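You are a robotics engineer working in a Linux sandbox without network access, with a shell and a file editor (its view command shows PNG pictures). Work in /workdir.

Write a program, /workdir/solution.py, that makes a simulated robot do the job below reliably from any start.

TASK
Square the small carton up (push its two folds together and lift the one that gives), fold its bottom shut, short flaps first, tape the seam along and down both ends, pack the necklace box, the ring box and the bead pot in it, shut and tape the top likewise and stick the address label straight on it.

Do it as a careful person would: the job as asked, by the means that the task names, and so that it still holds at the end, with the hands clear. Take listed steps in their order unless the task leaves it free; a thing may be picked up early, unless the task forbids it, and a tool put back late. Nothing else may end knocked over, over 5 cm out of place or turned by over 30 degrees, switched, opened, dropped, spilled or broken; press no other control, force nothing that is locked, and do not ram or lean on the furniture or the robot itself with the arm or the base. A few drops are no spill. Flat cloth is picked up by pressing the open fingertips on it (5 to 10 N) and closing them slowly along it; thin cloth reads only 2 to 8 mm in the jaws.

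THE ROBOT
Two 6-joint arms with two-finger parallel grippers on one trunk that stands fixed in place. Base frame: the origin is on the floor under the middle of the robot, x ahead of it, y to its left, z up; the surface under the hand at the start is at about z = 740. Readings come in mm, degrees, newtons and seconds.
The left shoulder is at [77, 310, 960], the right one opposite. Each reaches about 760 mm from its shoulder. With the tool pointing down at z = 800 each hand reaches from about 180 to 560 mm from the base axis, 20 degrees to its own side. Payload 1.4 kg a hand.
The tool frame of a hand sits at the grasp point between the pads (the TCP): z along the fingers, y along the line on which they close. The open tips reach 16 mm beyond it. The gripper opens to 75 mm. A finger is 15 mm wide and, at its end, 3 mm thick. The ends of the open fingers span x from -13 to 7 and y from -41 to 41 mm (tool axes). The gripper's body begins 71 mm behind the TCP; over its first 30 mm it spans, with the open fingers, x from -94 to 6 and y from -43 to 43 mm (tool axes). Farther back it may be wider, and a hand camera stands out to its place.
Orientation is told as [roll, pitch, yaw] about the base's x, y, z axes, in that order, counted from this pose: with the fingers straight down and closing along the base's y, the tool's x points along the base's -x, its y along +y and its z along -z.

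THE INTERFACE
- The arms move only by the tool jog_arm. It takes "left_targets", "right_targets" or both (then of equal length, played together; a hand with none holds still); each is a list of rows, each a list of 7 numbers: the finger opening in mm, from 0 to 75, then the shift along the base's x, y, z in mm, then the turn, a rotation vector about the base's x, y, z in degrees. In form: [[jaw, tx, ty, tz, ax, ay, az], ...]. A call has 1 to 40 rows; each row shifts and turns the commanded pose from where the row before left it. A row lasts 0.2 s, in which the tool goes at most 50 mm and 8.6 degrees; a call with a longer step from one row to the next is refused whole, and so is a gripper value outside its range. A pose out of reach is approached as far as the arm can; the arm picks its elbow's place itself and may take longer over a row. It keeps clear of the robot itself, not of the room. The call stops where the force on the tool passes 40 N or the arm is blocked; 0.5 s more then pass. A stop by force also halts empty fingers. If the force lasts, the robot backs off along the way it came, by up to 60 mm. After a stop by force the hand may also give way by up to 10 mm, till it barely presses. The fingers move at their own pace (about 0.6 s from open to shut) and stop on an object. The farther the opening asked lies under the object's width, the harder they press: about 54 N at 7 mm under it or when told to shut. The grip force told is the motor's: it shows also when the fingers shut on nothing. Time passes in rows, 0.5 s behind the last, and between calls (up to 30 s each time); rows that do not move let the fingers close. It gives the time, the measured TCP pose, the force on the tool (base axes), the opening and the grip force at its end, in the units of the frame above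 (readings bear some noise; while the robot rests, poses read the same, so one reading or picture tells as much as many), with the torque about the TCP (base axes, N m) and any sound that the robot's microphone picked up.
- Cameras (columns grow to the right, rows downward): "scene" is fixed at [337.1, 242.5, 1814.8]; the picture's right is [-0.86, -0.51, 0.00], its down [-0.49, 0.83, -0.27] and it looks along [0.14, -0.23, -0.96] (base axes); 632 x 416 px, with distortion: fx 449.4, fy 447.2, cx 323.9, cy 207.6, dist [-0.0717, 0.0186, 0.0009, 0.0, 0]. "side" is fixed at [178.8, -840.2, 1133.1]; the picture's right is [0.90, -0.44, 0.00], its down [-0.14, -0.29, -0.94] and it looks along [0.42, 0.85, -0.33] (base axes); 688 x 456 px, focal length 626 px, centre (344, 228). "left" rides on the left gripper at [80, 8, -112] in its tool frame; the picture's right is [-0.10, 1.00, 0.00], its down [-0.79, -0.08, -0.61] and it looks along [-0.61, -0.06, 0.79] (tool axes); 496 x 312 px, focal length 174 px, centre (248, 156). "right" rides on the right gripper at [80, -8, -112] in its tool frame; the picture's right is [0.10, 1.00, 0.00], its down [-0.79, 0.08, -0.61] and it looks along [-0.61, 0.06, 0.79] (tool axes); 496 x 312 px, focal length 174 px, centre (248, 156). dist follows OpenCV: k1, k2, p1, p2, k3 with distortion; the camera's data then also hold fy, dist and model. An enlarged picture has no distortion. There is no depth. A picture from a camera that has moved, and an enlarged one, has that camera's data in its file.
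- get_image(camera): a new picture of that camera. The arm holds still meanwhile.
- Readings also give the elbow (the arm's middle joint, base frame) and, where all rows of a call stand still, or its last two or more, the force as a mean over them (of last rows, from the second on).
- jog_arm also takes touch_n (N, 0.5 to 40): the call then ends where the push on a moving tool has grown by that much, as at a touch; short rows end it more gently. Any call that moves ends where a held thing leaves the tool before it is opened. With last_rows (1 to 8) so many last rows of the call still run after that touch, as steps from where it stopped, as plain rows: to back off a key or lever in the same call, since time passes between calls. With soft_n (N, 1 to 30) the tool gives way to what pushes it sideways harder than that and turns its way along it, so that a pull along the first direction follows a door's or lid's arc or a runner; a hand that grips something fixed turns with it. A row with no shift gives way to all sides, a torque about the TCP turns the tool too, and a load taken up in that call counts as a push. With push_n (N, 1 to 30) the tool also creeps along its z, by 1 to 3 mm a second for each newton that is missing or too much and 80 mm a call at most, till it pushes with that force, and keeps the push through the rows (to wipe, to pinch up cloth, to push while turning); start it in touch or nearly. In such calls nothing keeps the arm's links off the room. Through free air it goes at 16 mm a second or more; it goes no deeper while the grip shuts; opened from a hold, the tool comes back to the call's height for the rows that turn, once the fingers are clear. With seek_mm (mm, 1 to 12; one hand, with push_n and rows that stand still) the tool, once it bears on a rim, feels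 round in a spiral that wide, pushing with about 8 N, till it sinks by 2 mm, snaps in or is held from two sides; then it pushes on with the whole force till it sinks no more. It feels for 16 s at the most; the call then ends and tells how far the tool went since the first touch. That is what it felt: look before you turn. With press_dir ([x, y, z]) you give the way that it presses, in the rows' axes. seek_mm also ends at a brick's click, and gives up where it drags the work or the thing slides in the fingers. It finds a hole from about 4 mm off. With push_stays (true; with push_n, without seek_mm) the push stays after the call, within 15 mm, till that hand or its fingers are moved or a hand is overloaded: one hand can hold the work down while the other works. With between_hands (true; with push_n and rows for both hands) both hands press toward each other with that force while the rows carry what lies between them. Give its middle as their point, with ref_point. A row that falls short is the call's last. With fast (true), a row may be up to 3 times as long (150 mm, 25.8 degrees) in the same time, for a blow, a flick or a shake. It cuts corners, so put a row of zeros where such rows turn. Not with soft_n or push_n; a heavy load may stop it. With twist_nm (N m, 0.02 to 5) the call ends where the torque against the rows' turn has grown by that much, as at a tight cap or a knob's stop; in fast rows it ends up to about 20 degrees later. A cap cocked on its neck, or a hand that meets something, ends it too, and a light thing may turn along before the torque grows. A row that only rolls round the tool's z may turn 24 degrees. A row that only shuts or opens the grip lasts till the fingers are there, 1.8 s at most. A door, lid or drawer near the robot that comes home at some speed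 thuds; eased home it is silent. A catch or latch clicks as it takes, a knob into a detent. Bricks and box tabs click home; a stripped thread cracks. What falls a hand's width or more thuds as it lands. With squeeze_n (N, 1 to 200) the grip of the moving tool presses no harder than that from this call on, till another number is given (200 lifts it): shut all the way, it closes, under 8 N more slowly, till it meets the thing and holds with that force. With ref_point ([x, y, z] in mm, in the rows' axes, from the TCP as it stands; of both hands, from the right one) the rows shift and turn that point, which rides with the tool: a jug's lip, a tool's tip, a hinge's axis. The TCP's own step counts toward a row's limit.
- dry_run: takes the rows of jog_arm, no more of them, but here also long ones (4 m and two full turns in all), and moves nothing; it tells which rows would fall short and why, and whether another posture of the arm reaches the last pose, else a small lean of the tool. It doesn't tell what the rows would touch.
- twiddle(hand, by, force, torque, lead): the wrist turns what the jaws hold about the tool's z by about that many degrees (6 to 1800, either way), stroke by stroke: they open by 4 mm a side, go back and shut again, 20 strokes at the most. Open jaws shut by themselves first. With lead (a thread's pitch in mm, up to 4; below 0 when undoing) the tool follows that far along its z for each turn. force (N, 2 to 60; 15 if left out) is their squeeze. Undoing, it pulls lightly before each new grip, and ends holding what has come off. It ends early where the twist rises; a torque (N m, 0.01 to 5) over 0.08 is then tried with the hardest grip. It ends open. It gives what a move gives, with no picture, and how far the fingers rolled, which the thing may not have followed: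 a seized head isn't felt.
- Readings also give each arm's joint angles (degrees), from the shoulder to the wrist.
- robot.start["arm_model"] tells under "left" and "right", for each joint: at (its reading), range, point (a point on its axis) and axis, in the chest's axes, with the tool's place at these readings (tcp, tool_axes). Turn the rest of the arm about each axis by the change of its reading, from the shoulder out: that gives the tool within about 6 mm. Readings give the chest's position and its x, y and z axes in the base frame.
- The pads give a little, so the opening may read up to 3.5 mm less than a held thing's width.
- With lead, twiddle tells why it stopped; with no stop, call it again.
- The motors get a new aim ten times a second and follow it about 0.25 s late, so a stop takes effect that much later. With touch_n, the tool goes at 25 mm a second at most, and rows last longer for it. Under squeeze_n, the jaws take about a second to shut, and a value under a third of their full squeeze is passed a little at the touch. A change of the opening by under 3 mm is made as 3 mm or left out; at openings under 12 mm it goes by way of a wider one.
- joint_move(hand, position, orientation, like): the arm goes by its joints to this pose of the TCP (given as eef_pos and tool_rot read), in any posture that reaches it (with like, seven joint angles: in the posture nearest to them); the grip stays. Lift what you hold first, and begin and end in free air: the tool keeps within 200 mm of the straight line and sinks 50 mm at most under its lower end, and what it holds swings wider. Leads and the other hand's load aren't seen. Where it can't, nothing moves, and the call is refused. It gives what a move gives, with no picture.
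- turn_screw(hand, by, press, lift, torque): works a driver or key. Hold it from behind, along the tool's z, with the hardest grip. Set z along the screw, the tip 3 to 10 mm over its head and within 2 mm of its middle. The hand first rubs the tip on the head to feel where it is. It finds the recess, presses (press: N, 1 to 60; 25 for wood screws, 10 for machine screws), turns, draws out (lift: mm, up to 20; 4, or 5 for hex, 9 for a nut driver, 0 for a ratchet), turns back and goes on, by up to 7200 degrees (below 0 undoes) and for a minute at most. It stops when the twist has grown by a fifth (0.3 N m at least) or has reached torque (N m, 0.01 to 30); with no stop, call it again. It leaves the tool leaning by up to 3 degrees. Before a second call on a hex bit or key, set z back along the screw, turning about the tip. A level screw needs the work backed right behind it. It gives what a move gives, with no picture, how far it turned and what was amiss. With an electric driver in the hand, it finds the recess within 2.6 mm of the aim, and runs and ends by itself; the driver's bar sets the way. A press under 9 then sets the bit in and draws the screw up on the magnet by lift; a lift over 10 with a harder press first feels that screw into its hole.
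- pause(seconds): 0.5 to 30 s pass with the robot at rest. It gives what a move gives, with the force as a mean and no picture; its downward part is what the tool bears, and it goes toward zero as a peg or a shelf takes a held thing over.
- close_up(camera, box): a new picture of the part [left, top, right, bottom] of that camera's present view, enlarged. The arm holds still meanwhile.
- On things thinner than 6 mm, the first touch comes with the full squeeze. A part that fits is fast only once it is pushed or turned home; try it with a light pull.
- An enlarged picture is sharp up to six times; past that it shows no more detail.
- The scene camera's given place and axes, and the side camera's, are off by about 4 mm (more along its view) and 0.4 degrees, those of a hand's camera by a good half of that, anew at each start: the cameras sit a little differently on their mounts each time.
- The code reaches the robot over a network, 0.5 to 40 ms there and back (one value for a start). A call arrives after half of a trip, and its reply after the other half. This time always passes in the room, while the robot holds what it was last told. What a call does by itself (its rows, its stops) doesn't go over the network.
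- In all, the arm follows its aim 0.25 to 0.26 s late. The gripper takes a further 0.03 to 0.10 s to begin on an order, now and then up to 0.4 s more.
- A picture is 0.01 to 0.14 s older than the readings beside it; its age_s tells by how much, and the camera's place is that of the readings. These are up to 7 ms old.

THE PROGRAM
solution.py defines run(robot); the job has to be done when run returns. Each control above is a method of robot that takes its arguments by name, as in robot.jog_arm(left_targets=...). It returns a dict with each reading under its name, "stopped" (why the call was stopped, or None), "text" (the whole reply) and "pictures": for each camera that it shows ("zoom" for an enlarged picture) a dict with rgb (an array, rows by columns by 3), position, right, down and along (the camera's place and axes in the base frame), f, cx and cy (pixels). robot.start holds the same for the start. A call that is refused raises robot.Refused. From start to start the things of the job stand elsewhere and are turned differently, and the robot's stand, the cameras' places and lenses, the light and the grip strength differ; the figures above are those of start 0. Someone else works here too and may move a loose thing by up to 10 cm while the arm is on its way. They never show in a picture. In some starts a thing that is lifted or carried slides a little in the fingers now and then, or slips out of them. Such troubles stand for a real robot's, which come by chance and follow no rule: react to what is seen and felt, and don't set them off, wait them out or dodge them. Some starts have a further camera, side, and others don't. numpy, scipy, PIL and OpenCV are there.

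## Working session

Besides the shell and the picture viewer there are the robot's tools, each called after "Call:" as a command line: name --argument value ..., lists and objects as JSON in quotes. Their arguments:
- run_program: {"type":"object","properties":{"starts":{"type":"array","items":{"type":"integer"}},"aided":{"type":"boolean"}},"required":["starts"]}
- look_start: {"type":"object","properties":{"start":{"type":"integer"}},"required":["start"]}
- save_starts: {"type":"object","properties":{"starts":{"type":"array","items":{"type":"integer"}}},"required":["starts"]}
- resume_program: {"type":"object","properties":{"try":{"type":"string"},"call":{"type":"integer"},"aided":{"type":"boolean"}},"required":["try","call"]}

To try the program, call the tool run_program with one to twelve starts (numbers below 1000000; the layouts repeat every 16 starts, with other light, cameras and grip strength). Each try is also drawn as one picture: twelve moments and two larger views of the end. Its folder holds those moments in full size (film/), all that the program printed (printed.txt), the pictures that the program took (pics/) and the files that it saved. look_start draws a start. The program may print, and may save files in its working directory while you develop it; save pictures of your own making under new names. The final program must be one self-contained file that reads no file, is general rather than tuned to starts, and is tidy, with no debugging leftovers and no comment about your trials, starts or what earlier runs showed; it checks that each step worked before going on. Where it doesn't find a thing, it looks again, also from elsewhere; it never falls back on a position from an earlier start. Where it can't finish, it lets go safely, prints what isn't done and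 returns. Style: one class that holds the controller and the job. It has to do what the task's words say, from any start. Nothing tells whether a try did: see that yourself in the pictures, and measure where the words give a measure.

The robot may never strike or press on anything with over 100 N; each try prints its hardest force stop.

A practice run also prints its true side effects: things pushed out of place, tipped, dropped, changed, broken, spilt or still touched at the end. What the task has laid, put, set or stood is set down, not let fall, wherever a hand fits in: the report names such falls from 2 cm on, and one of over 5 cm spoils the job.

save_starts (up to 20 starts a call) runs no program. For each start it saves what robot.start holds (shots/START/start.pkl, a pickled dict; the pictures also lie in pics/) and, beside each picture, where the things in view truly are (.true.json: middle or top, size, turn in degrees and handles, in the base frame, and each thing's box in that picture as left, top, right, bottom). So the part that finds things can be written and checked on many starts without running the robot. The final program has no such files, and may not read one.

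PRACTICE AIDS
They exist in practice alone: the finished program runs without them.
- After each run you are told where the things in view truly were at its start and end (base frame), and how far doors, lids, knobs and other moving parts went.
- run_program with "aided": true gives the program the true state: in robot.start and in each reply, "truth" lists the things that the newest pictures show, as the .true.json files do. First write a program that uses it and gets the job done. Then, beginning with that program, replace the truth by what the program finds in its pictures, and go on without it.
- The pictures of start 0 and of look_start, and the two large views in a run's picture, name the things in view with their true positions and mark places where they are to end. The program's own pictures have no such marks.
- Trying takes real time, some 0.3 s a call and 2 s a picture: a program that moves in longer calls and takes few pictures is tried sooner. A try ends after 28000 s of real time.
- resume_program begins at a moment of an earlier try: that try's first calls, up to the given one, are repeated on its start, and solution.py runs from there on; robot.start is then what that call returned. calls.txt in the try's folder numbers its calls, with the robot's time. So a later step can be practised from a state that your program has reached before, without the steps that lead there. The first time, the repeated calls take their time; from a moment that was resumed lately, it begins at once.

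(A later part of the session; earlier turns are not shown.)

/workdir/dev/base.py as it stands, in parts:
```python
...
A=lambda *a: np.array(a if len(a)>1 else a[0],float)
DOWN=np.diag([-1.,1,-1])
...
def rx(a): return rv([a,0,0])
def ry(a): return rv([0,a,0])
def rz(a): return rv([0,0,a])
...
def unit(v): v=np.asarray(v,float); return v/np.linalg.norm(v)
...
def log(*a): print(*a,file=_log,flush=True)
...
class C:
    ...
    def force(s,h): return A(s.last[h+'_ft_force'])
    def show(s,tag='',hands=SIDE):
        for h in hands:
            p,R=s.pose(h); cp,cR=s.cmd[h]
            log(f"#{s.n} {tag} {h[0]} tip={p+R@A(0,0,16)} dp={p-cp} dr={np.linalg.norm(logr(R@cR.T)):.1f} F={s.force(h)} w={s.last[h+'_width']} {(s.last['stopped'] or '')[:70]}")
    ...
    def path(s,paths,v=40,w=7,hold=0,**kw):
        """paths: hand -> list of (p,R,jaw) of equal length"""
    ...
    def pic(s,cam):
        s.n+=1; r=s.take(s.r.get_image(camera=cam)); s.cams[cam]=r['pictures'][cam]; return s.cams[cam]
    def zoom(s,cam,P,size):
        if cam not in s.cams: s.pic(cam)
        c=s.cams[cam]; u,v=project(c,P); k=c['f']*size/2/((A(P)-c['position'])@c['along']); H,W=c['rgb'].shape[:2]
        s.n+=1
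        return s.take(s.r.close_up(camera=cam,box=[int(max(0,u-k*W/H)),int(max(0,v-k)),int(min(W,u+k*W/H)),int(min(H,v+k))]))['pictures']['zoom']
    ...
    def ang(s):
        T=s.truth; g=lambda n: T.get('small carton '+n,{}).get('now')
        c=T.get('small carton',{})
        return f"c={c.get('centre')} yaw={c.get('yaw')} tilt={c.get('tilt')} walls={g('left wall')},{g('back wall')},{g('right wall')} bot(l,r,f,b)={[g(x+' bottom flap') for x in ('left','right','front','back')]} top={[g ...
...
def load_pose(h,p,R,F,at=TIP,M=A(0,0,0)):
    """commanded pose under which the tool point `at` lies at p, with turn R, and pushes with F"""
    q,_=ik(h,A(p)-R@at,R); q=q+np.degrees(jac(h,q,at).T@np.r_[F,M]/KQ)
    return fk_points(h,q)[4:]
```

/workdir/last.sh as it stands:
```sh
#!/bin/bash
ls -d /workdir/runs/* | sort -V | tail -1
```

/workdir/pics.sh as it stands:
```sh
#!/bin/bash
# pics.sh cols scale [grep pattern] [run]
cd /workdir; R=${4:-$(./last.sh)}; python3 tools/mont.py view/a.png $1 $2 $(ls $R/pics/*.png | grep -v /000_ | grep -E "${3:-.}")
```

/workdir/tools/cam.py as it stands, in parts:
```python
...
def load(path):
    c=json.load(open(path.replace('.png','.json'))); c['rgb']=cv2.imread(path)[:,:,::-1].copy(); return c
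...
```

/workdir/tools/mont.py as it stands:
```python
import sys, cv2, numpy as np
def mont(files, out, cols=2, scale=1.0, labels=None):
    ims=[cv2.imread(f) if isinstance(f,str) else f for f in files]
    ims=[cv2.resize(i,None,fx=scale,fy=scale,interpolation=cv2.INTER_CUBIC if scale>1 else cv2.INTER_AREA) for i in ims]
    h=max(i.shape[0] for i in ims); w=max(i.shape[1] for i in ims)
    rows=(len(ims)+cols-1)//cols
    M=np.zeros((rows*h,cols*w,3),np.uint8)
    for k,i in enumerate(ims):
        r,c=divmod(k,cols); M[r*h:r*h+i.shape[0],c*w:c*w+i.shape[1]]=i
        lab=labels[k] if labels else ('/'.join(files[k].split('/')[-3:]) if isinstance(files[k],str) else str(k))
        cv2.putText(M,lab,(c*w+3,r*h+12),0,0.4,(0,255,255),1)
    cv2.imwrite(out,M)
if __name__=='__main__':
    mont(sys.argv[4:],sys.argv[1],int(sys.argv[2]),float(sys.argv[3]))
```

Call:
run_program --starts '[2]' --aided true

```text
start 2: the program ran to its end; ended at 19 s after 21 calls; force stops 0; side effects: order carton is still touched; order carton back is still touched; order carton left is still touched; picture: runs/012_start2/film.png
truly, at the start (base frame, mm): small carton middle [438.0, -122.0, 742.0], turned -90.0 degrees; necklace box middle [497.0, 101.0, 753.0], turned 110.0 degrees; small carton inside top [394.0, -122.0, 813.0], turned -90.0 degrees; ring box middle [560.0, 265.0, 758.0], turned 19.0 degrees; bead pot middle [370.0, 194.0, 767.0], turned -110.0 degrees; address label middle [660.0, 131.0, 815.0], turned -120.0 degrees; small carton left bottom flap middle [356.0, -91.0, 748.0], turned to 0.0 degrees (shut 90.0, open 0.0); small carton front bottom flap middle [352.0, -122.0, 742.0], turned to 0.0 degrees (shut 90.0, open 0.0); small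 carton left wall middle [439.0, -92.0, 748.0], turned to 2.0 degrees (shut 90.0, open 0.0); small carton back bottom flap middle [351.0, -261.0, 751.0], turned to 0.0 degrees (shut 90.0, open 0.0); small carton right bottom flap middle [355.0, -292.0, 744.0], turned to -0.0 degrees (shut 90.0, open 0.0); small carton back wall middle [437.0, -262.0, 751.0], turned to 178.0 degrees (shut 90.0, open 0.0); small carton left top flap middle [521.0, -93.0, 748.0], turned to 0.0 degrees (shut 90.0, open 0.0); small carton right wall middle [437.0, -293.0, 744.0], turned to 2.0 degrees (shut 90.0, open 0.0); small carton front top flap middle [525.0, -123.0, 742.0], turned to 0.0 degrees (shut 90.0, open 0.0); small carton back top flap middle [524.0, -263.0, 751.0], turned to 0.0 degrees (shut 90.0, open 0.0)
truly, at the end (base frame, mm): small carton middle [438.0, -124.0, 742.0], turned -91.0 degrees; necklace box middle [497.0, 101.0, 753.0], turned 110.0 degrees; small carton inside top [393.0, -123.0, 814.0], turned -91.0 degrees; ring box middle [560.0, 265.0, 758.0], turned 19.0 degrees; bead pot middle [370.0, 194.0, 767.0], turned -110.0 degrees; address label middle [660.0, 131.0, 815.0], turned -120.0 degrees; small carton right wall middle [434.0, -295.0, 744.0], turned to 2.0 degrees (shut 90.0, open 0.0); small carton left wall middle [438.0, -94.0, 748.0], turned to 2.0 degrees (shut 90.0, open 0.0); small carton back wall middle [435.0, -264.0, 751.0], turned to 178.0 degrees (shut 90.0, open 0.0); small carton left bottom flap middle [356.0, -93.0, 748.0], turned to 0.0 degrees (shut 90.0, open 0.0); small carton right bottom flap middle [352.0, -293.0, 744.0], turned to -0.0 degrees (shut 90.0, open 0.0); small carton right top flap middle [517.0, -296.0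, 744.0], turned to -0.0 degrees (shut 90.0, open 0.0); small carton left top flap middle [521.0, -96.0, 748.0], turned to 0.0 degrees (shut 90.0, open 0.0); small carton back bottom flap middle [349.0, -263.0, 751.0], turned to 0.0 degrees (shut 90.0, open 0.0); small carton front bottom flap middle [351.0, -123.0, 742.0], turned to -0.0 degrees (shut 90.0, open 0.0); small carton back top flap middle [521.0, -266.0, 751.0], turned to 0.0 degrees (shut 90.0, open 0.0)
truly, parts that move: small carton left bottom flap turns from 90 (shut) to 0 (open) degrees: 0 at the start, 0 to 0 on the way, 0 at the end; small carton front bottom flap turns from 90 (shut) to 0 (open) degrees: 0 at the start, 0 to 0 on the way, -0 at the end; small carton left wall turns from 90 (shut) to 0 (open) degrees: 2 at the start, 2 to 2.1 on the way, 2 at the end; small carton back bottom flap turns from 90 (shut) to 0 (open) degrees: 0 at the start, 0 to 0 on the way, 0 at the end; small carton right bottom flap turns from 90 (shut) to 0 (open) degrees: -0 at the start, -0 to -0 on the way, -0 at the end; small carton back wall turns from 90 (shut) to 0 (open) degrees: 178 at the start, 177.9 to 178 on the way, 178 at the end; small carton left top flap turns from 90 (shut) to 0 (open) degrees: 0 at the start, 0 to 0 on the way, 0 at the end; small carton right wall turns from 90 (shut) to 0 (open) degrees: 2 at the start, 2 to 2.1 on the way, 2 at the end
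```

```bash
cd /workdir; cut -c1-120 $(./last.sh)/log.txt | sed 's/bot(.*//'; ./pics.sh 4 0.6
```

```text
#2 above l tip=[438.8  -4.7 755.7] dp=[0.7 2.2 3.7] dr=0.5 F=[-3.2  1.3  0.1] w=0.0 
#2 above r tip=[ 439.1 -377.2  755. ] dp=[ 1.1 -0.2  3. ] dr=0.2 F=[ 1.  -0.8  0.2] w=0.0 
#3 down l tip=[438.6  -5.5 743.9] dp=[0.5 1.4 3.9] dr=0.4 F=[1.3 0.  1.1] w=0.0 
#3 down r tip=[ 437.8 -377.9  742.2] dp=[-0.2 -0.9  2.2] dr=0.2 F=[-0.3  0.1 -0.1] w=0.0 
#4 in l tip=[439.  -25.2 746.8] dp=[ 1.6 18.3  0.5] dr=3.1 F=[3.6 4.  1.8] w=0.0 
#4 in r tip=[ 438.2 -365.6  741.8] dp=[  7.  -26.8   4.2] dr=5.8 F=[-1.3 -4.6  3.6] w=0.0 
#5 F8 l tip=[438.8 -26.6 747.4] dp=[ 0.6 34.  -7.8] dr=6.9 F=[2.1 6.  3.9] w=0.0 
#5 F8 r tip=[ 438.7 -364.8  742.2] dp=[  7.1 -40.8   1.7] dr=8.7 F=[ 2.6 -7.9  1.4] w=0.0 
c=[439.0, -123.0, 742.0] yaw=-91.0 tilt=0 walls=2.0,178.0,2.0 
#7 F8 l tip=[438.4 -26.5 747. ] dp=[-0.2 34.7 -9.4] dr=7.1 F=[-0.2  7.6  2.8] w=0.0 
#7 F8 r tip=[ 436.8 -364.4  749.3] dp=[  5.8 -40.7  -2.6] dr=8.7 F=[ 0.7 -8.8 -0.8] w=0.0 
c=[439.0, -123.0, 744.0] yaw=-91.0 tilt=1 walls=2.0,178.0,2.0 
#9 F12 l tip=[438.5 -27.6 747.2] dp=[ -0.1  55.9 -22.9] dr=12.0 F=[ 0.  12.   3.3] w=0.0 
#9 F12 r tip=[ 435.7 -362.7  750. ] dp=[ 10.  -59.2  -2.6] dr=12.8 F=[ -2.2 -10.9   1.1] w=0.0 
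c=[439.0, -123.0, 744.0] yaw=-91.0 tilt=1 walls=2.0,178.0,2.0 
#11 F16 l tip=[437.9 -29.1 748.1] dp=[  0.8  76.1 -36.9] dr=16.7 F=[-1.  14.5  0.9] w=0.0 
#11 F16 r tip=[ 435.5 -360.7  751. ] dp=[ 15.6 -77.   -3.4] dr=17.2 F=[  1.1 -16.2  -0.6] w=0.0 
c=[438.0, -123.0, 744.0] yaw=-91.0 tilt=2 walls=2.0,178.0,2.0 
#13 F20 l tip=[437.9 -30.2 748.7] dp=[  3.9  95.6 -52.5] dr=21.6 F=[-0.3 19.8  1.1] w=0.0 
#13 F20 r tip=[ 432.6 -358.9  750.2] dp=[ 19.2 -94.5  -7.1] dr=21.4 F=[ -0.7 -19.3   0.5] w=0.0 
c=[438.0, -123.0, 744.0] yaw=-92.0 tilt=1 walls=2.0,178.0,2.0 
#15 F24 l tip=[437.5 -31.  748.6] dp=[  8.2 114.1 -69.5] dr=26.5 F=[-5.  25.8  2.8] w=0.0 
#15 F24 r tip=[ 432.8 -357.5  750.4] dp=[  26.5 -111.8  -10.9] dr=25.8 F=[ -0.6 -23.1   1.2] w=0.0 
c=[438.0, -123.0, 744.0] yaw=-91.0 tilt=1 walls=2.1,177.9,2.1 
#17 F28 l tip=[437.5 -32.7 749.4] dp=[ 14.4 130.5 -86.4] dr=31.4 F=[-0.7 26.7  3.2] w=0.0 
#17 F28 r tip=[ 432.6 -355.6  750.4] dp=[  33.6 -127.9  -15.9] dr=30.0 F=[  1.  -28.6  -0.1] w=0.0 
c=[438.0, -122.0, 744.0] yaw=-92.0 tilt=1 walls=2.1,177.9,2.1 
   ! stops so far: 1
   ! stopped in row 4 (right hand): the arm was blocked; the commanded pose is now the measured one
STOP stopped in row 4 (right hand): the arm was blocked; the commanded pose is now the measured one
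#19 F32 l tip=[433.3 -20.1 747.3] dp=[0. 0. 0.] dr=0.0 F=[-2.1  1.3  0.4] w=0.0 stopped in row 4 (right hand): the arm w
#19 F32 r tip=[ 436.4 -374.1  750.6] dp=[0. 0. 0.] dr=0.0 F=[-0.6 -0.2  0.9] w=0.0 stopped in row 4 (right hand): the ar
c=[438.0, -123.0, 742.0] yaw=-91.0 tilt=0 walls=2.0,178.0,2.0 
```

View /workdir/view/a.png

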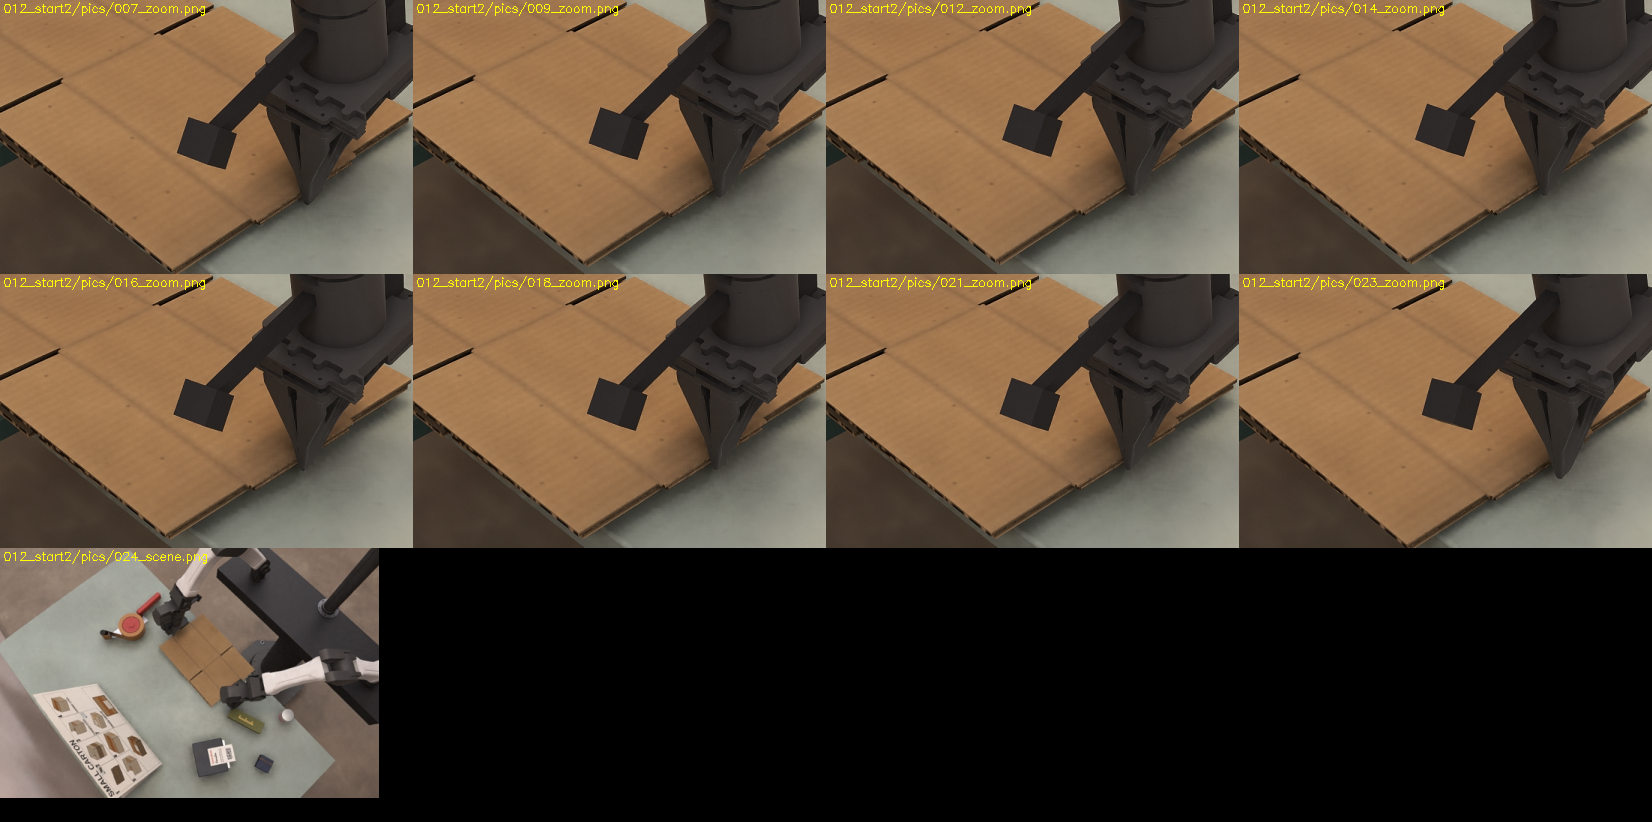

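```bash
cd /workdir && ls && cat dev/base.py && cat dev/e3.py && cat mk.sh last.sh pics.sh
```

```text
__pycache__
dev
last.sh
log.txt
mk.sh
pics
pics.sh
runs
shots
solution.py
start0
tools
view
import numpy as np, cv2, json, time
from scipy.spatial.transform import Rotation as Rot
np.set_printoptions(precision=1,suppress=True,linewidth=170)
A=lambda *a: np.array(a if len(a)>1 else a[0],float)
DOWN=np.diag([-1.,1,-1])
def rv(v): return Rot.from_rotvec(np.radians(np.asarray(v,float))).as_matrix()
def rx(a): return rv([a,0,0])
def ry(a): return rv([0,a,0])
def rz(a): return rv([0,0,a])
def logr(R): return np.degrees(Rot.from_matrix(R).as_rotvec())
def rpy(r): return Rot.from_euler('xyz',r,degrees=True).as_matrix()@DOWN
def to_rpy(R): return Rot.from_matrix(R@DOWN).as_euler('xyz',degrees=True)
def unit(v): v=np.asarray(v,float); return v/np.linalg.norm(v)
def frame(z,x):
    z=unit(z); x=np.asarray(x,float); x=unit(x-z*(x@z)); return np.c_[x,np.cross(z,x),z]
_log=open('log.txt','w')
def log(*a): print(*a,file=_log,flush=True)
SIDE={'left':1,'right':-1}
LIM=A([[-148,173],[-88,118],[2,175],[-88,88],[2,178],[-118,118]])
L1,L2,L3=264.,np.hypot(245,60),74.; BEND=np.degrees(np.arctan2(60,245))
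def ik(h,p,R):
    """joint angles (6) and the slack in degrees (negative: out of reach)"""
    s=SIDE[h]; w=p-R@A(44,0,166.3)-A(60,300*s,960)
    a=np.arctan2(w[1],w[0]); Rl=rz(-np.degrees(a))@R; r=np.hypot(w[0],w[1])-20; z=Rl[:,2]
    pitch=np.arctan2(-z[2],z[0]); yaw=np.degrees(np.arcsin(np.clip(z[1],-1,1)))
    M=(ry(np.degrees(pitch))@rz(yaw)).T@Rl
    roll=np.degrees(np.arctan2(M[2,1],M[1,1]))
    u,v=r-L3*np.cos(pitch),w[2]+L3*np.sin(pitch); d=np.hypot(u,v)
    c=(d*d-L1*L1-L2*L2)/(2*L1*L2)
    e=np.degrees(np.arccos(np.clip(c,-1,1)))
    q2=np.degrees(np.arctan2(u,v)-np.arctan2(L2*np.sin(np.radians(e)),L1+L2*np.cos(np.radians(e))))
    q3=e+BEND; q4=np.degrees(pitch)-(q2+q3-90)
    q=A(-s*np.degrees(a),q2,q3,q4,90+s*yaw,-s*roll)
    slack=min((q-LIM[:,0]).min(),(LIM[:,1]-q).min(),(L1+L2-d)/2)
    return q,slack
def fk_points(h,q):
    s=SIDE[h]; B=A(60,300*s,960); R1=rz(-s*q[0]); sh=B+R1@A(20,0,0)
    el=sh+R1@ry(q[1])@A(0,0,L1); R3=R1@ry(q[1]+q[2]-90); j4=el+R3@A(245,0,60); R4=R3@ry(q[3]); w=j4+R4@A(L3,0,0)
    R=R4@rz(s*(q[4]-90))@rx(-s*q[5])@A([[0,0,1],[0,1,0],[-1,0,0]])
    return sh,el,j4,w,w+R@A(44,0,166.3),R
def project(c,P):
    P=np.asarray(P,float); d=P-np.array(c['position'])
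    z=d@np.array(c['along']); x=d@np.array(c['right'])/z; y=d@np.array(c['down'])/z
    if c.get('dist') is not None:
        k1,k2,p1,p2,k3=c['dist']; r2=x*x+y*y; k=1+k1*r2+k2*r2*r2+k3*r2**3
        x,y=x*k+2*p1*x*y+p2*(r2+2*x*x), y*k+p1*(r2+2*y*y)+2*p2*x*y
    return np.stack([c['cx']+c['f']*x, c['cy']+c.get('fy',c['f'])*y],-1)
class C:
    def __init__(s,robot):
        s.r=robot; s.last=dict(robot.start); s.cams=dict(robot.start.get('pictures') or {}); s.truth={}; s.n=0
        s.take(robot.start)
        s.cmd={h:s.pose(h) for h in SIDE}; s.jaw={h:float(np.clip(s.last[h+'_width'],0,75)) if s.last[h+'_grip_force']<3 else 0. for h in SIDE}
    def take(s,r):
        s.last.update(r)
        for t in r.get('truth') or []: s.truth[t['name']]=t
        return r
    def pose(s,h): return A(s.last[h+'_eef_pos']),rpy(s.last[h+'_tool_rot'])
    def force(s,h): return A(s.last[h+'_ft_force'])
    def show(s,tag='',hands=SIDE):
        for h in hands:
            p,R=s.pose(h); cp,cR=s.cmd[h]
            log(f"#{s.n} {tag} {h[0]} tip={p+R@A(0,0,16)} dp={p-cp} dr={np.linalg.norm(logr(R@cR.T)):.1f} F={s.force(h)} w={s.last[h+'_width']} {(s.last['stopped'] or '')[:70]}")
    def jog(s,**kw):
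        s.n+=1; r=s.take(s.r.jog_arm(**kw))
        s.notes=[l for l in r['text'].split('\n') if not l.startswith(('time_s','left_','right_','chest','truth')) and 'joints allow' not in l]
        for l in s.notes: log('   !',l[:260])
        return r
    def path(s,paths,v=40,w=7,hold=0,**kw):
        """paths: hand -> list of (p,R,jaw) of equal length"""
        rows={h:[] for h in paths}; n=len(next(iter(paths.values())))
        for k in range(n):
            tg={}; m=1
            for h in paths:
                p,R,j=paths[h][k]; p0,R0=s.cmd[h]
                p=p0 if p is None else A(p); R=R0 if R is None else R; j=s.jaw[h] if j is None else j
                q,sl=ik(h,p,R)
                if sl<1: log('   IK',h,p,to_rpy(R),q,round(sl,1))
                dp=p-p0; dr=logr(R@R0.T); tg[h]=(dp,dr,j); s.cmd[h]=(p,R); s.jaw[h]=j
                m=max(m,int(np.ceil(max(np.linalg.norm(dp)/v,np.linalg.norm(dr)/w)-1e-6)))
            for h,(dp,dr,j) in tg.items(): rows[h]+=[[float(j),*map(float,dp/m),*map(float,dr/m)]]*m
        for h in rows: rows[h]+=[[float(s.jaw[h]),0,0,0,0,0,0]]*hold
        N=len(next(iter(rows.values())))
        for i in range(0,N,40):
            r=s.jog(**{h+'_targets':rows[h][i:i+40] for h in rows},**kw)
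            if r['stopped']:
                log('STOP',r['stopped'])
                for h in rows: s.cmd[h]=s.pose(h)
                break
        return r
    def go(s,h,p=None,R=None,jaw=None,**kw): return s.path({h:[(p,R,jaw)]},**kw)
    def by(s,h,d,**kw): return s.go(h,s.cmd[h][0]+A(d),**kw)
    def pic(s,cam):
        s.n+=1; r=s.take(s.r.get_image(camera=cam)); s.cams[cam]=r['pictures'][cam]; return s.cams[cam]
    def zoom(s,cam,P,size):
        if cam not in s.cams: s.pic(cam)
        c=s.cams[cam]; u,v=project(c,P); k=c['f']*size/2/((A(P)-c['position'])@c['along']); H,W=c['rgb'].shape[:2]
        s.n+=1
        return s.take(s.r.close_up(camera=cam,box=[int(max(0,u-k*W/H)),int(max(0,v-k)),int(min(W,u+k*W/H)),int(min(H,v+k))]))['pictures']['zoom']
    def tip(s,h,p,R): return A(p)-R@A(0,0,16)
    def ang(s):
        T=s.truth; g=lambda n: T.get('small carton '+n,{}).get('now')
        c=T.get('small carton',{})
        return f"c={c.get('centre')} yaw={c.get('yaw')} tilt={c.get('tilt')} walls={g('left wall')},{g('back wall')},{g('right wall')} bot(l,r,f,b)={[g(x+' bottom flap') for x in ('left','right','front','back')]} top={[g(x+' top flap') for x in ('left','right','front','back')]}"
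    def touch(s,h,d,n=3,step=4,**kw):
        d=A(d); m=int(np.ceil(np.linalg.norm(d)/step)); p0=s.cmd[h][0]
        r=s.jog(**{h+'_targets':[[float(s.jaw[h]),*map(float,d/m),0,0,0]]*m},touch_n=n,**kw)
        s.cmd[h]=s.pose(h) if r['stopped'] else (p0+d,s.cmd[h][1]); return r
def jac(h,q,at=A(0,0,0)):
    *_,p,R=fk_points(h,q); p=p+R@at; J=np.zeros((6,6))
    for i in range(6):
        d=q.copy(); d[i]+=0.01; *_,p2,R2=fk_points(h,d)
        J[:3,i]=(p2+R2@at-p)/1000/np.radians(.01); J[3:,i]=logr(R2@R.T)/.01
    return J
KQ=A(80,80,80,10,10,10); TIP=A(0,0,16); Z=A(0,0,1)
def load_pose(h,p,R,F,at=TIP,M=A(0,0,0)):
    """commanded pose under which the tool point `at` lies at p, with turn R, and pushes with F"""
    q,_=ik(h,A(p)-R@at,R); q=q+np.degrees(jac(h,q,at).T@np.r_[F,M]/KQ)
    return fk_points(h,q)[4:]
def run(robot):
    c=C(robot); t=c.truth['small carton']; o=A(t['centre']); Q=rz(t['yaw']+90); ex=Q@A(0,-1,0); o[2]=740
    RL=Q@ry(-5)@rx(-20)@DOWN; RR=Q@ry(-15)@rx(0)@DOWN
    a=o-ex*115; b=o+ex*255
    def both(a,b,Fa,Fb,tag='',v=15):
        c.path({'left':[(*load_pose('left',a,RL,Fa),0)],'right':[(*load_pose('right',b,RR,Fb),0)]},v=v,w=4)
        if tag: c.show(tag)
    both(a+Z*100,b+Z*100,0*Z,0*Z,v=40); both(a+Z*12,b+Z*12,0*Z,0*Z,'above')
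    both(a+Z*0,b+Z*0,0*Z,0*Z,'down')
    a=o-ex*103+Z*1; b=o+ex*243+Z*1
    both(a,b,ex*5-Z*2,-ex*5-Z*1,'in',v=6)
    for F,hgt in ((8,0),(8,12),(12,12),(16,12),(20,12),(24,12),(28,12),(32,12)):
        d=ex*np.sqrt(346**2-hgt**2)+Z*hgt; u=unit(d)
        both(a,a+d,u*F-Z*2,-u*F+Z*.4,f'F{F}',v=8); c.zoom('side',o+ex*150,200); log(c.ang())
        if c.truth['small carton back wall']['now']<170 or abs(c.force('left')[1])<4: break
    c.pic('scene')
#!/bin/bash
cd /workdir; cat dev/base.py "$@" > solution.py; python3 -m py_compile solution.py
#!/bin/bash
ls -d /workdir/runs/* | sort -V | tail -1
#!/bin/bash
# pics.sh cols scale [grep pattern] [run]
cd /workdir; R=${4:-$(./last.sh)}; python3 tools/mont.py view/a.png $1 $2 $(ls $R/pics/*.png | grep -v /000_ | grep -E "${3:-.}")
```

View /workdir/start0/pics/000_scene.png

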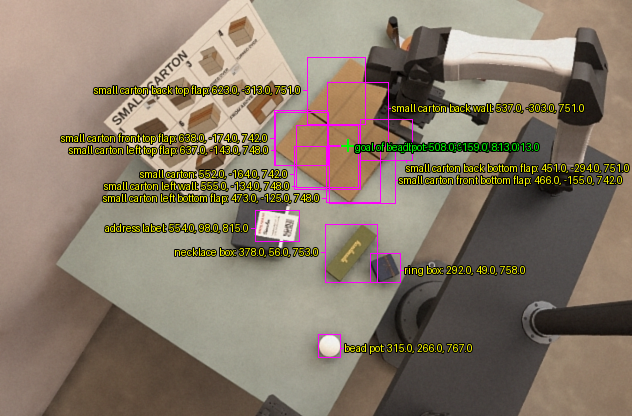

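```bash
cd /workdir && python3 -c "
import json
T=json.load(open('shots/2/pics/000_scene.true.json'))
T=T if isinstance(T,list) else T.get('things',T)
for t in T: print(json.dumps(t)[:420])
"; ls runs; ls runs/012*/pics; cat runs/012*/log.txt | cut -c1-200
```

```text
{"name": "small carton", "centre": [438.0, -122.0, 742.0], "size": [200.0, 101.0, 4.0], "yaw": -90.0, "tilt": 0, "foot_top_z": [740.0, 743.0]}
{"name": "necklace box", "centre": [497.0, 101.0, 753.0], "size": [140.0, 44.0, 26.0], "yaw": 110.0, "tilt": 0, "foot_top_z": [740.0, 766.0], "box": [379, 264, 442, 310]}
{"name": "small carton inside", "top": [394.0, -122.0, 813.0], "size": [188.0, 128.0], "yaw": -90.0}
{"name": "ring box", "centre": [560.0, 265.0, 758.0], "size": [50.0, 50.0, 36.0], "yaw": 19.0, "tilt": 0, "foot_top_z": [740.0, 776.0], "box": [424, 343, 457, 376]}
{"name": "bead pot", "centre": [370.0, 194.0, 767.0], "size": [48.0, 48.0, 55.0], "yaw": -110.0, "tilt": 0, "foot_top_z": [740.0, 795.0], "box": [463, 268, 490, 291]}
{"name": "address label", "centre": [660.0, 131.0, 815.0], "size": [60.0, 90.0, 0.0], "yaw": -120.0, "tilt": 0, "foot_top_z": [814.0, 816.0], "box": [346, 326, 393, 363]}
{"name": "small carton left bottom flap", "centre": [356.0, -91.0, 748.0], "handles": [[329.0, -114.0, 749.0]], "moves": "turns", "axis": [-0.01, -1.0, 0.03], "pivot": [392.0, -92.0, 748.0], "now": 0.0, "shut_open": [90.0, 0.0], "box": [367, 164, 424, 220]}
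{"name": "small carton front bottom flap", "centre": [352.0, -122.0, 742.0], "handles": [[325.0, -89.0, 742.0]], "moves": "turns", "axis": [0.01, 1.0, 0.0], "pivot": [388.0, -122.0, 742.0], "now": 0.0, "shut_open": [90.0, 0.0], "box": [367, 162, 425, 215]}
{"name": "small carton left wall", "centre": [439.0, -92.0, 748.0], "moves": "turns", "axis": [-1.0, 0.01, 0.0], "pivot": [438.0, -162.0, 749.0], "now": 2.0, "shut_open": [90.0, 0.0], "box": [338, 180, 404, 247]}
{"name": "small carton back bottom flap", "centre": [351.0, -261.0, 751.0], "handles": [[323.0, -294.0, 751.0]], "moves": "turns", "axis": [-0.01, -1.0, 0.0], "pivot": [387.0, -262.0, 751.0], "now": 0.0, "shut_open": [90.0, 0.0], "box": [316, 109, 387, 179]}
{"name": "small carton right bottom flap", "centre": [355.0, -292.0, 744.0], "handles": [[328.0, -269.0, 743.0]], "moves": "turns", "axis": [0.01, 1.0, -0.03], "pivot": [390.0, -292.0, 744.0], "now": -0.0, "shut_open": [90.0, 0.0]}
{"name": "small carton back wall", "centre": [437.0, -262.0, 751.0], "moves": "turns", "axis": [-1.0, 0.01, 0.0], "pivot": [436.0, -362.0, 749.0], "now": 178.0, "shut_open": [90.0, 0.0], "box": [285, 124, 368, 206]}
{"name": "small carton left top flap", "centre": [521.0, -93.0, 748.0], "handles": [[548.0, -93.0, 748.0]], "moves": "turns", "axis": [0.01, 1.0, -0.03], "pivot": [485.0, -93.0, 748.0], "now": 0.0, "shut_open": [90.0, 0.0], "box": [317, 205, 375, 265]}
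{"name": "small carton right wall", "centre": [437.0, -293.0, 744.0], "moves": "turns", "axis": [-1.0, 0.01, 0.0], "pivot": [438.0, -222.0, 743.0], "now": 2.0, "shut_open": [90.0, 0.0]}
{"name": "small carton front top flap", "centre": [525.0, -123.0, 742.0], "handles": [[552.0, -123.0, 742.0]], "moves": "turns", "axis": [-0.01, -1.0, 0.0], "pivot": [489.0, -123.0, 742.0], "now": 0.0, "shut_open": [90.0, 0.0], "box": [301, 205, 369, 266]}
{"name": "small carton back top flap", "centre": [524.0, -263.0, 751.0], "handles": [[551.0, -263.0, 751.0]], "moves": "turns", "axis": [0.01, 1.0, 0.0], "pivot": [488.0, -263.0, 751.0], "now": 0.0, "shut_open": [90.0, 0.0], "box": [264, 150, 336, 223]}
002_start3
003_start4
004_start4
005_start13
006_start15
007_start2
008_start2
009_start2
010_start2
011_start13
012_start2
000_left.json
000_left.png
000_right.json
000_right.png
000_scene.json
000_scene.png
000_side.json
000_side.png
007_zoom.json
007_zoom.png
009_zoom.json
009_zoom.png
012_zoom.json
012_zoom.png
014_zoom.json
014_zoom.png
016_zoom.json
016_zoom.png
018_zoom.json
018_zoom.png
021_zoom.json
021_zoom.png
023_zoom.json
023_zoom.png
024_scene.json
024_scene.png
#2 above l tip=[438.8  -4.7 755.7] dp=[0.7 2.2 3.7] dr=0.5 F=[-3.2  1.3  0.1] w=0.0 
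#2 above r tip=[ 439.1 -377.2  755. ] dp=[ 1.1 -0.2  3. ] dr=0.2 F=[ 1.  -0.8  0.2] w=0.0 
#3 down l tip=[438.6  -5.5 743.9] dp=[0.5 1.4 3.9] dr=0.4 F=[1.3 0.  1.1] w=0.0 
#3 down r tip=[ 437.8 -377.9  742.2] dp=[-0.2 -0.9  2.2] dr=0.2 F=[-0.3  0.1 -0.1] w=0.0 
#4 in l tip=[439.  -25.2 746.8] dp=[ 1.6 18.3  0.5] dr=3.1 F=[3.6 4.  1.8] w=0.0 
#4 in r tip=[ 438.2 -365.6  741.8] dp=[  7.  -26.8   4.2] dr=5.8 F=[-1.3 -4.6  3.6] w=0.0 
#5 F8 l tip=[438.8 -26.6 747.4] dp=[ 0.6 34.  -7.8] dr=6.9 F=[2.1 6.  3.9] w=0.0 
#5 F8 r tip=[ 438.7 -364.8  742.2] dp=[  7.1 -40.8   1.7] dr=8.7 F=[ 2.6 -7.9  1.4] w=0.0 
c=[439.0, -123.0, 742.0] yaw=-91.0 tilt=0 walls=2.0,178.0,2.0 bot(l,r,f,b)=[0.0, -0.0, 0.0, 0.0] top=[0.0, -0.0, 0.0, 0.0]
#7 F8 l tip=[438.4 -26.5 747. ] dp=[-0.2 34.7 -9.4] dr=7.1 F=[-0.2  7.6  2.8] w=0.0 
#7 F8 r tip=[ 436.8 -364.4  749.3] dp=[  5.8 -40.7  -2.6] dr=8.7 F=[ 0.7 -8.8 -0.8] w=0.0 
c=[439.0, -123.0, 744.0] yaw=-91.0 tilt=1 walls=2.0,178.0,2.0 bot(l,r,f,b)=[0.0, -0.0, 0.0, 0.0] top=[0.0, -0.0, 0.0, 0.0]
#9 F12 l tip=[438.5 -27.6 747.2] dp=[ -0.1  55.9 -22.9] dr=12.0 F=[ 0.  12.   3.3] w=0.0 
#9 F12 r tip=[ 435.7 -362.7  750. ] dp=[ 10.  -59.2  -2.6] dr=12.8 F=[ -2.2 -10.9   1.1] w=0.0 
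c=[439.0, -123.0, 744.0] yaw=-91.0 tilt=1 walls=2.0,178.0,2.0 bot(l,r,f,b)=[0.0, -0.0, 0.0, 0.0] top=[0.0, -0.0, 0.0, 0.0]
#11 F16 l tip=[437.9 -29.1 748.1] dp=[  0.8  76.1 -36.9] dr=16.7 F=[-1.  14.5  0.9] w=0.0 
#11 F16 r tip=[ 435.5 -360.7  751. ] dp=[ 15.6 -77.   -3.4] dr=17.2 F=[  1.1 -16.2  -0.6] w=0.0 
c=[438.0, -123.0, 744.0] yaw=-91.0 tilt=2 walls=2.0,178.0,2.0 bot(l,r,f,b)=[0.0, -0.0, 0.0, 0.0] top=[0.0, -0.0, 0.0, 0.0]
#13 F20 l tip=[437.9 -30.2 748.7] dp=[  3.9  95.6 -52.5] dr=21.6 F=[-0.3 19.8  1.1] w=0.0 
#13 F20 r tip=[ 432.6 -358.9  750.2] dp=[ 19.2 -94.5  -7.1] dr=21.4 F=[ -0.7 -19.3   0.5] w=0.0 
c=[438.0, -123.0, 744.0] yaw=-92.0 tilt=1 walls=2.0,178.0,2.0 bot(l,r,f,b)=[0.0, -0.0, 0.0, 0.0] top=[0.0, -0.0, 0.0, 0.0]
#15 F24 l tip=[437.5 -31.  748.6] dp=[  8.2 114.1 -69.5] dr=26.5 F=[-5.  25.8  2.8] w=0.0 
#15 F24 r tip=[ 432.8 -357.5  750.4] dp=[  26.5 -111.8  -10.9] dr=25.8 F=[ -0.6 -23.1   1.2] w=0.0 
c=[438.0, -123.0, 744.0] yaw=-91.0 tilt=1 walls=2.1,177.9,2.1 bot(l,r,f,b)=[0.0, -0.0, 0.0, 0.0] top=[0.0, -0.0, 0.0, 0.0]
#17 F28 l tip=[437.5 -32.7 749.4] dp=[ 14.4 130.5 -86.4] dr=31.4 F=[-0.7 26.7  3.2] w=0.0 
#17 F28 r tip=[ 432.6 -355.6  750.4] dp=[  33.6 -127.9  -15.9] dr=30.0 F=[  1.  -28.6  -0.1] w=0.0 
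c=[438.0, -122.0, 744.0] yaw=-92.0 tilt=1 walls=2.1,177.9,2.1 bot(l,r,f,b)=[0.0, -0.0, 0.0, 0.0] top=[0.0, -0.0, 0.0, 0.0]
   ! stops so far: 1
   ! stopped in row 4 (right hand): the arm was blocked; the commanded pose is now the measured one
STOP stopped in row 4 (right hand): the arm was blocked; the commanded pose is now the measured one
#19 F32 l tip=[433.3 -20.1 747.3] dp=[0. 0. 0.] dr=0.0 F=[-2.1  1.3  0.4] w=0.0 stopped in row 4 (right hand): the arm was blocked; the commanded pose
#19 F32 r tip=[ 436.4 -374.1  750.6] dp=[0. 0. 0.] dr=0.0 F=[-0.6 -0.2  0.9] w=0.0 stopped in row 4 (right hand): the arm was blocked; the commanded pose
c=[438.0, -123.0, 742.0] yaw=-91.0 tilt=0 walls=2.0,178.0,2.0 bot(l,r,f,b)=[0.0, -0.0, -0.0, 0.0] top=[0.0, -0.0, 0.0, 0.0]
```

```bash
cd /workdir && cat > dev/e5.py <<'E'
def run(robot):
    c=C(robot); t=c.truth['small carton']; o=A(t['centre']); Q=rz(t['yaw']+90); ex=Q@A(0,-1,0); o[2]=740
    RL=Q@ry(-5)@rx(-22)@DOWN; RR=Q@ry(-15)@rx(2)@DOWN
    a=o-ex*115; b=o+ex*255
    def both(a,b,Fa,Fb,tag='',v=15,hold=0):
        c.path({'left':[(*load_pose('left',a,RL,Fa),0)],'right':[(*load_pose('right',b,RR,Fb),0)]},v=v,w=4,hold=hold)
        if tag: c.show(tag)
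    both(a+Z*100,b+Z*100,0*Z,0*Z,v=40); both(a+Z*12,b+Z*12,0*Z,0*Z,'above')
    both(a+Z*0,b+Z*0,-6*Z,-2*Z,'down')
    a=o-ex*101+Z*1; b=o+ex*243+Z*0
    both(a,b,ex*2-Z*6,-ex*2-Z*2,'in',v=6)
    both(a,b,ex*8-Z*6,-ex*8-Z*1,'in',v=6)
    c.zoom('left',o-ex*100,50); c.zoom('side',o+ex*240,60)
    for F,hgt in ((8,12),(12,12),(16,12),(20,12),(24,12),(27,12)):
        d=ex*np.sqrt(344**2-hgt**2)+Z*hgt; u=unit(d)
        both(a,a+d,u*F-Z*(6+F*.1),-u*F+Z*.4,f'F{F}',v=8,hold=5); c.zoom('side',o+ex*150,200); log(c.ang())
        if c.truth['small carton back wall']['now']<176 or abs(c.force('left')[1])<4: break
    c.pic('left'); c.zoom('left',o-ex*100,50); c.pic('scene')
E
./mk.sh dev/e5.py
```

```text
(no output)
```

Call:
run_program --starts '[2]' --aided true

```text
start 2: the program ran to its end; ended at 21 s after 20 calls; force stops 0; side effects: order carton is still touched; order carton back is still touched; picture: runs/013_start2/film.png
truly, at the start (base frame, mm): small carton middle [438.0, -122.0, 742.0], turned -90.0 degrees; necklace box middle [497.0, 101.0, 753.0], turned 110.0 degrees; small carton inside top [394.0, -122.0, 813.0], turned -90.0 degrees; ring box middle [560.0, 265.0, 758.0], turned 19.0 degrees; bead pot middle [370.0, 194.0, 767.0], turned -110.0 degrees; address label middle [660.0, 131.0, 815.0], turned -120.0 degrees; small carton left bottom flap middle [356.0, -91.0, 748.0], turned to 0.0 degrees (shut 90.0, open 0.0); small carton front bottom flap middle [352.0, -122.0, 742.0], turned to 0.0 degrees (shut 90.0, open 0.0); small carton left wall middle [439.0, -92.0, 748.0], turned to 2.0 degrees (shut 90.0, open 0.0); small carton back bottom flap middle [351.0, -261.0, 751.0], turned to 0.0 degrees (shut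 90.0, open 0.0); small carton right bottom flap middle [355.0, -292.0, 744.0], turned to -0.0 degrees (shut 90.0, open 0.0); small carton back wall middle [437.0, -262.0, 751.0], turned to 178.0 degrees (shut 90.0, open 0.0); small carton left top flap middle [521.0, -93.0, 748.0], turned to 0.0 degrees (shut 90.0, open 0.0); small carton right wall middle [437.0, -293.0, 744.0], turned to 2.0 degrees (shut 90.0, open 0.0); small carton front top flap middle [525.0, -123.0, 742.0], turned to 0.0 degrees (shut 90.0, open 0.0); small carton back top flap middle [524.0, -263.0, 751.0], turned to 0.0 degrees (shut 90.0, open 0.0)
truly, at the end (base frame, mm): small carton middle [439.0, -120.0, 742.0], turned -91.0 degrees; necklace box middle [497.0, 101.0, 753.0], turned 110.0 degrees; small carton inside top [394.0, -120.0, 813.0], turned -91.0 degrees; ring box middle [560.0, 265.0, 758.0], turned 19.0 degrees; bead pot middle [370.0, 194.0, 767.0], turned -110.0 degrees; address label middle [660.0, 131.0, 815.0], turned -120.0 degrees; small carton right wall middle [436.0, -290.0, 749.0], turned to 5.5 degrees (shut 90.0, open 0.0); small carton left wall middle [439.0, -90.0, 752.0], turned to 5.5 degrees (shut 90.0, open 0.0); small carton back wall middle [436.0, -260.0, 759.0], turned to 174.5 degrees (shut 90.0, open 0.0); small carton right bottom flap middle [353.0, -289.0, 749.0], turned to -0.0 degrees (shut 90.0, open 0.0); small carton left bottom flap middle [357.0, -89.0, 752.0], turned to 0.0 degrees (shut 90.0, open 0.0); small carton right top flap middle [518.0, -292.0, 749.0], turned to -0.0 degrees (shut 90.0, open 0.0); small carton left top flap middle [522.0, -91.0, 752.0], turned to 0.0 degrees (shut 90.0, open 0.0); small carton back bottom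 flap middle [350.0, -258.0, 759.0], turned to 0.0 degrees (shut 90.0, open 0.0); small carton front bottom flap middle [352.0, -119.0, 742.0], turned to 0.0 degrees (shut 90.0, open 0.0); small carton back top flap middle [523.0, -261.0, 759.0], turned to 0.0 degrees (shut 90.0, open 0.0)
truly, parts that move: small carton left bottom flap turns from 90 (shut) to 0 (open) degrees: 0 at the start, 0 to 0 on the way, 0 at the end; small carton front bottom flap turns from 90 (shut) to 0 (open) degrees: 0 at the start, 0 to 0 on the way, 0 at the end; small carton left wall turns from 90 (shut) to 0 (open) degrees: 2 at the start, 2 to 5.5 on the way, 5.5 at the end; small carton back bottom flap turns from 90 (shut) to 0 (open) degrees: 0 at the start, 0 to 0 on the way, 0 at the end; small carton right bottom flap turns from 90 (shut) to 0 (open) degrees: -0 at the start, -0 to -0 on the way, -0 at the end; small carton back wall turns from 90 (shut) to 0 (open) degrees: 178 at the start, 174.5 to 178 on the way, 174.5 at the end; small carton left top flap turns from 90 (shut) to 0 (open) degrees: 0 at the start, 0 to 0 on the way, 0 at the end; small carton right wall turns from 90 (shut) to 0 (open) degrees: 2 at the start, 2 to 5.5 on the way, 5.5 at the end
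```

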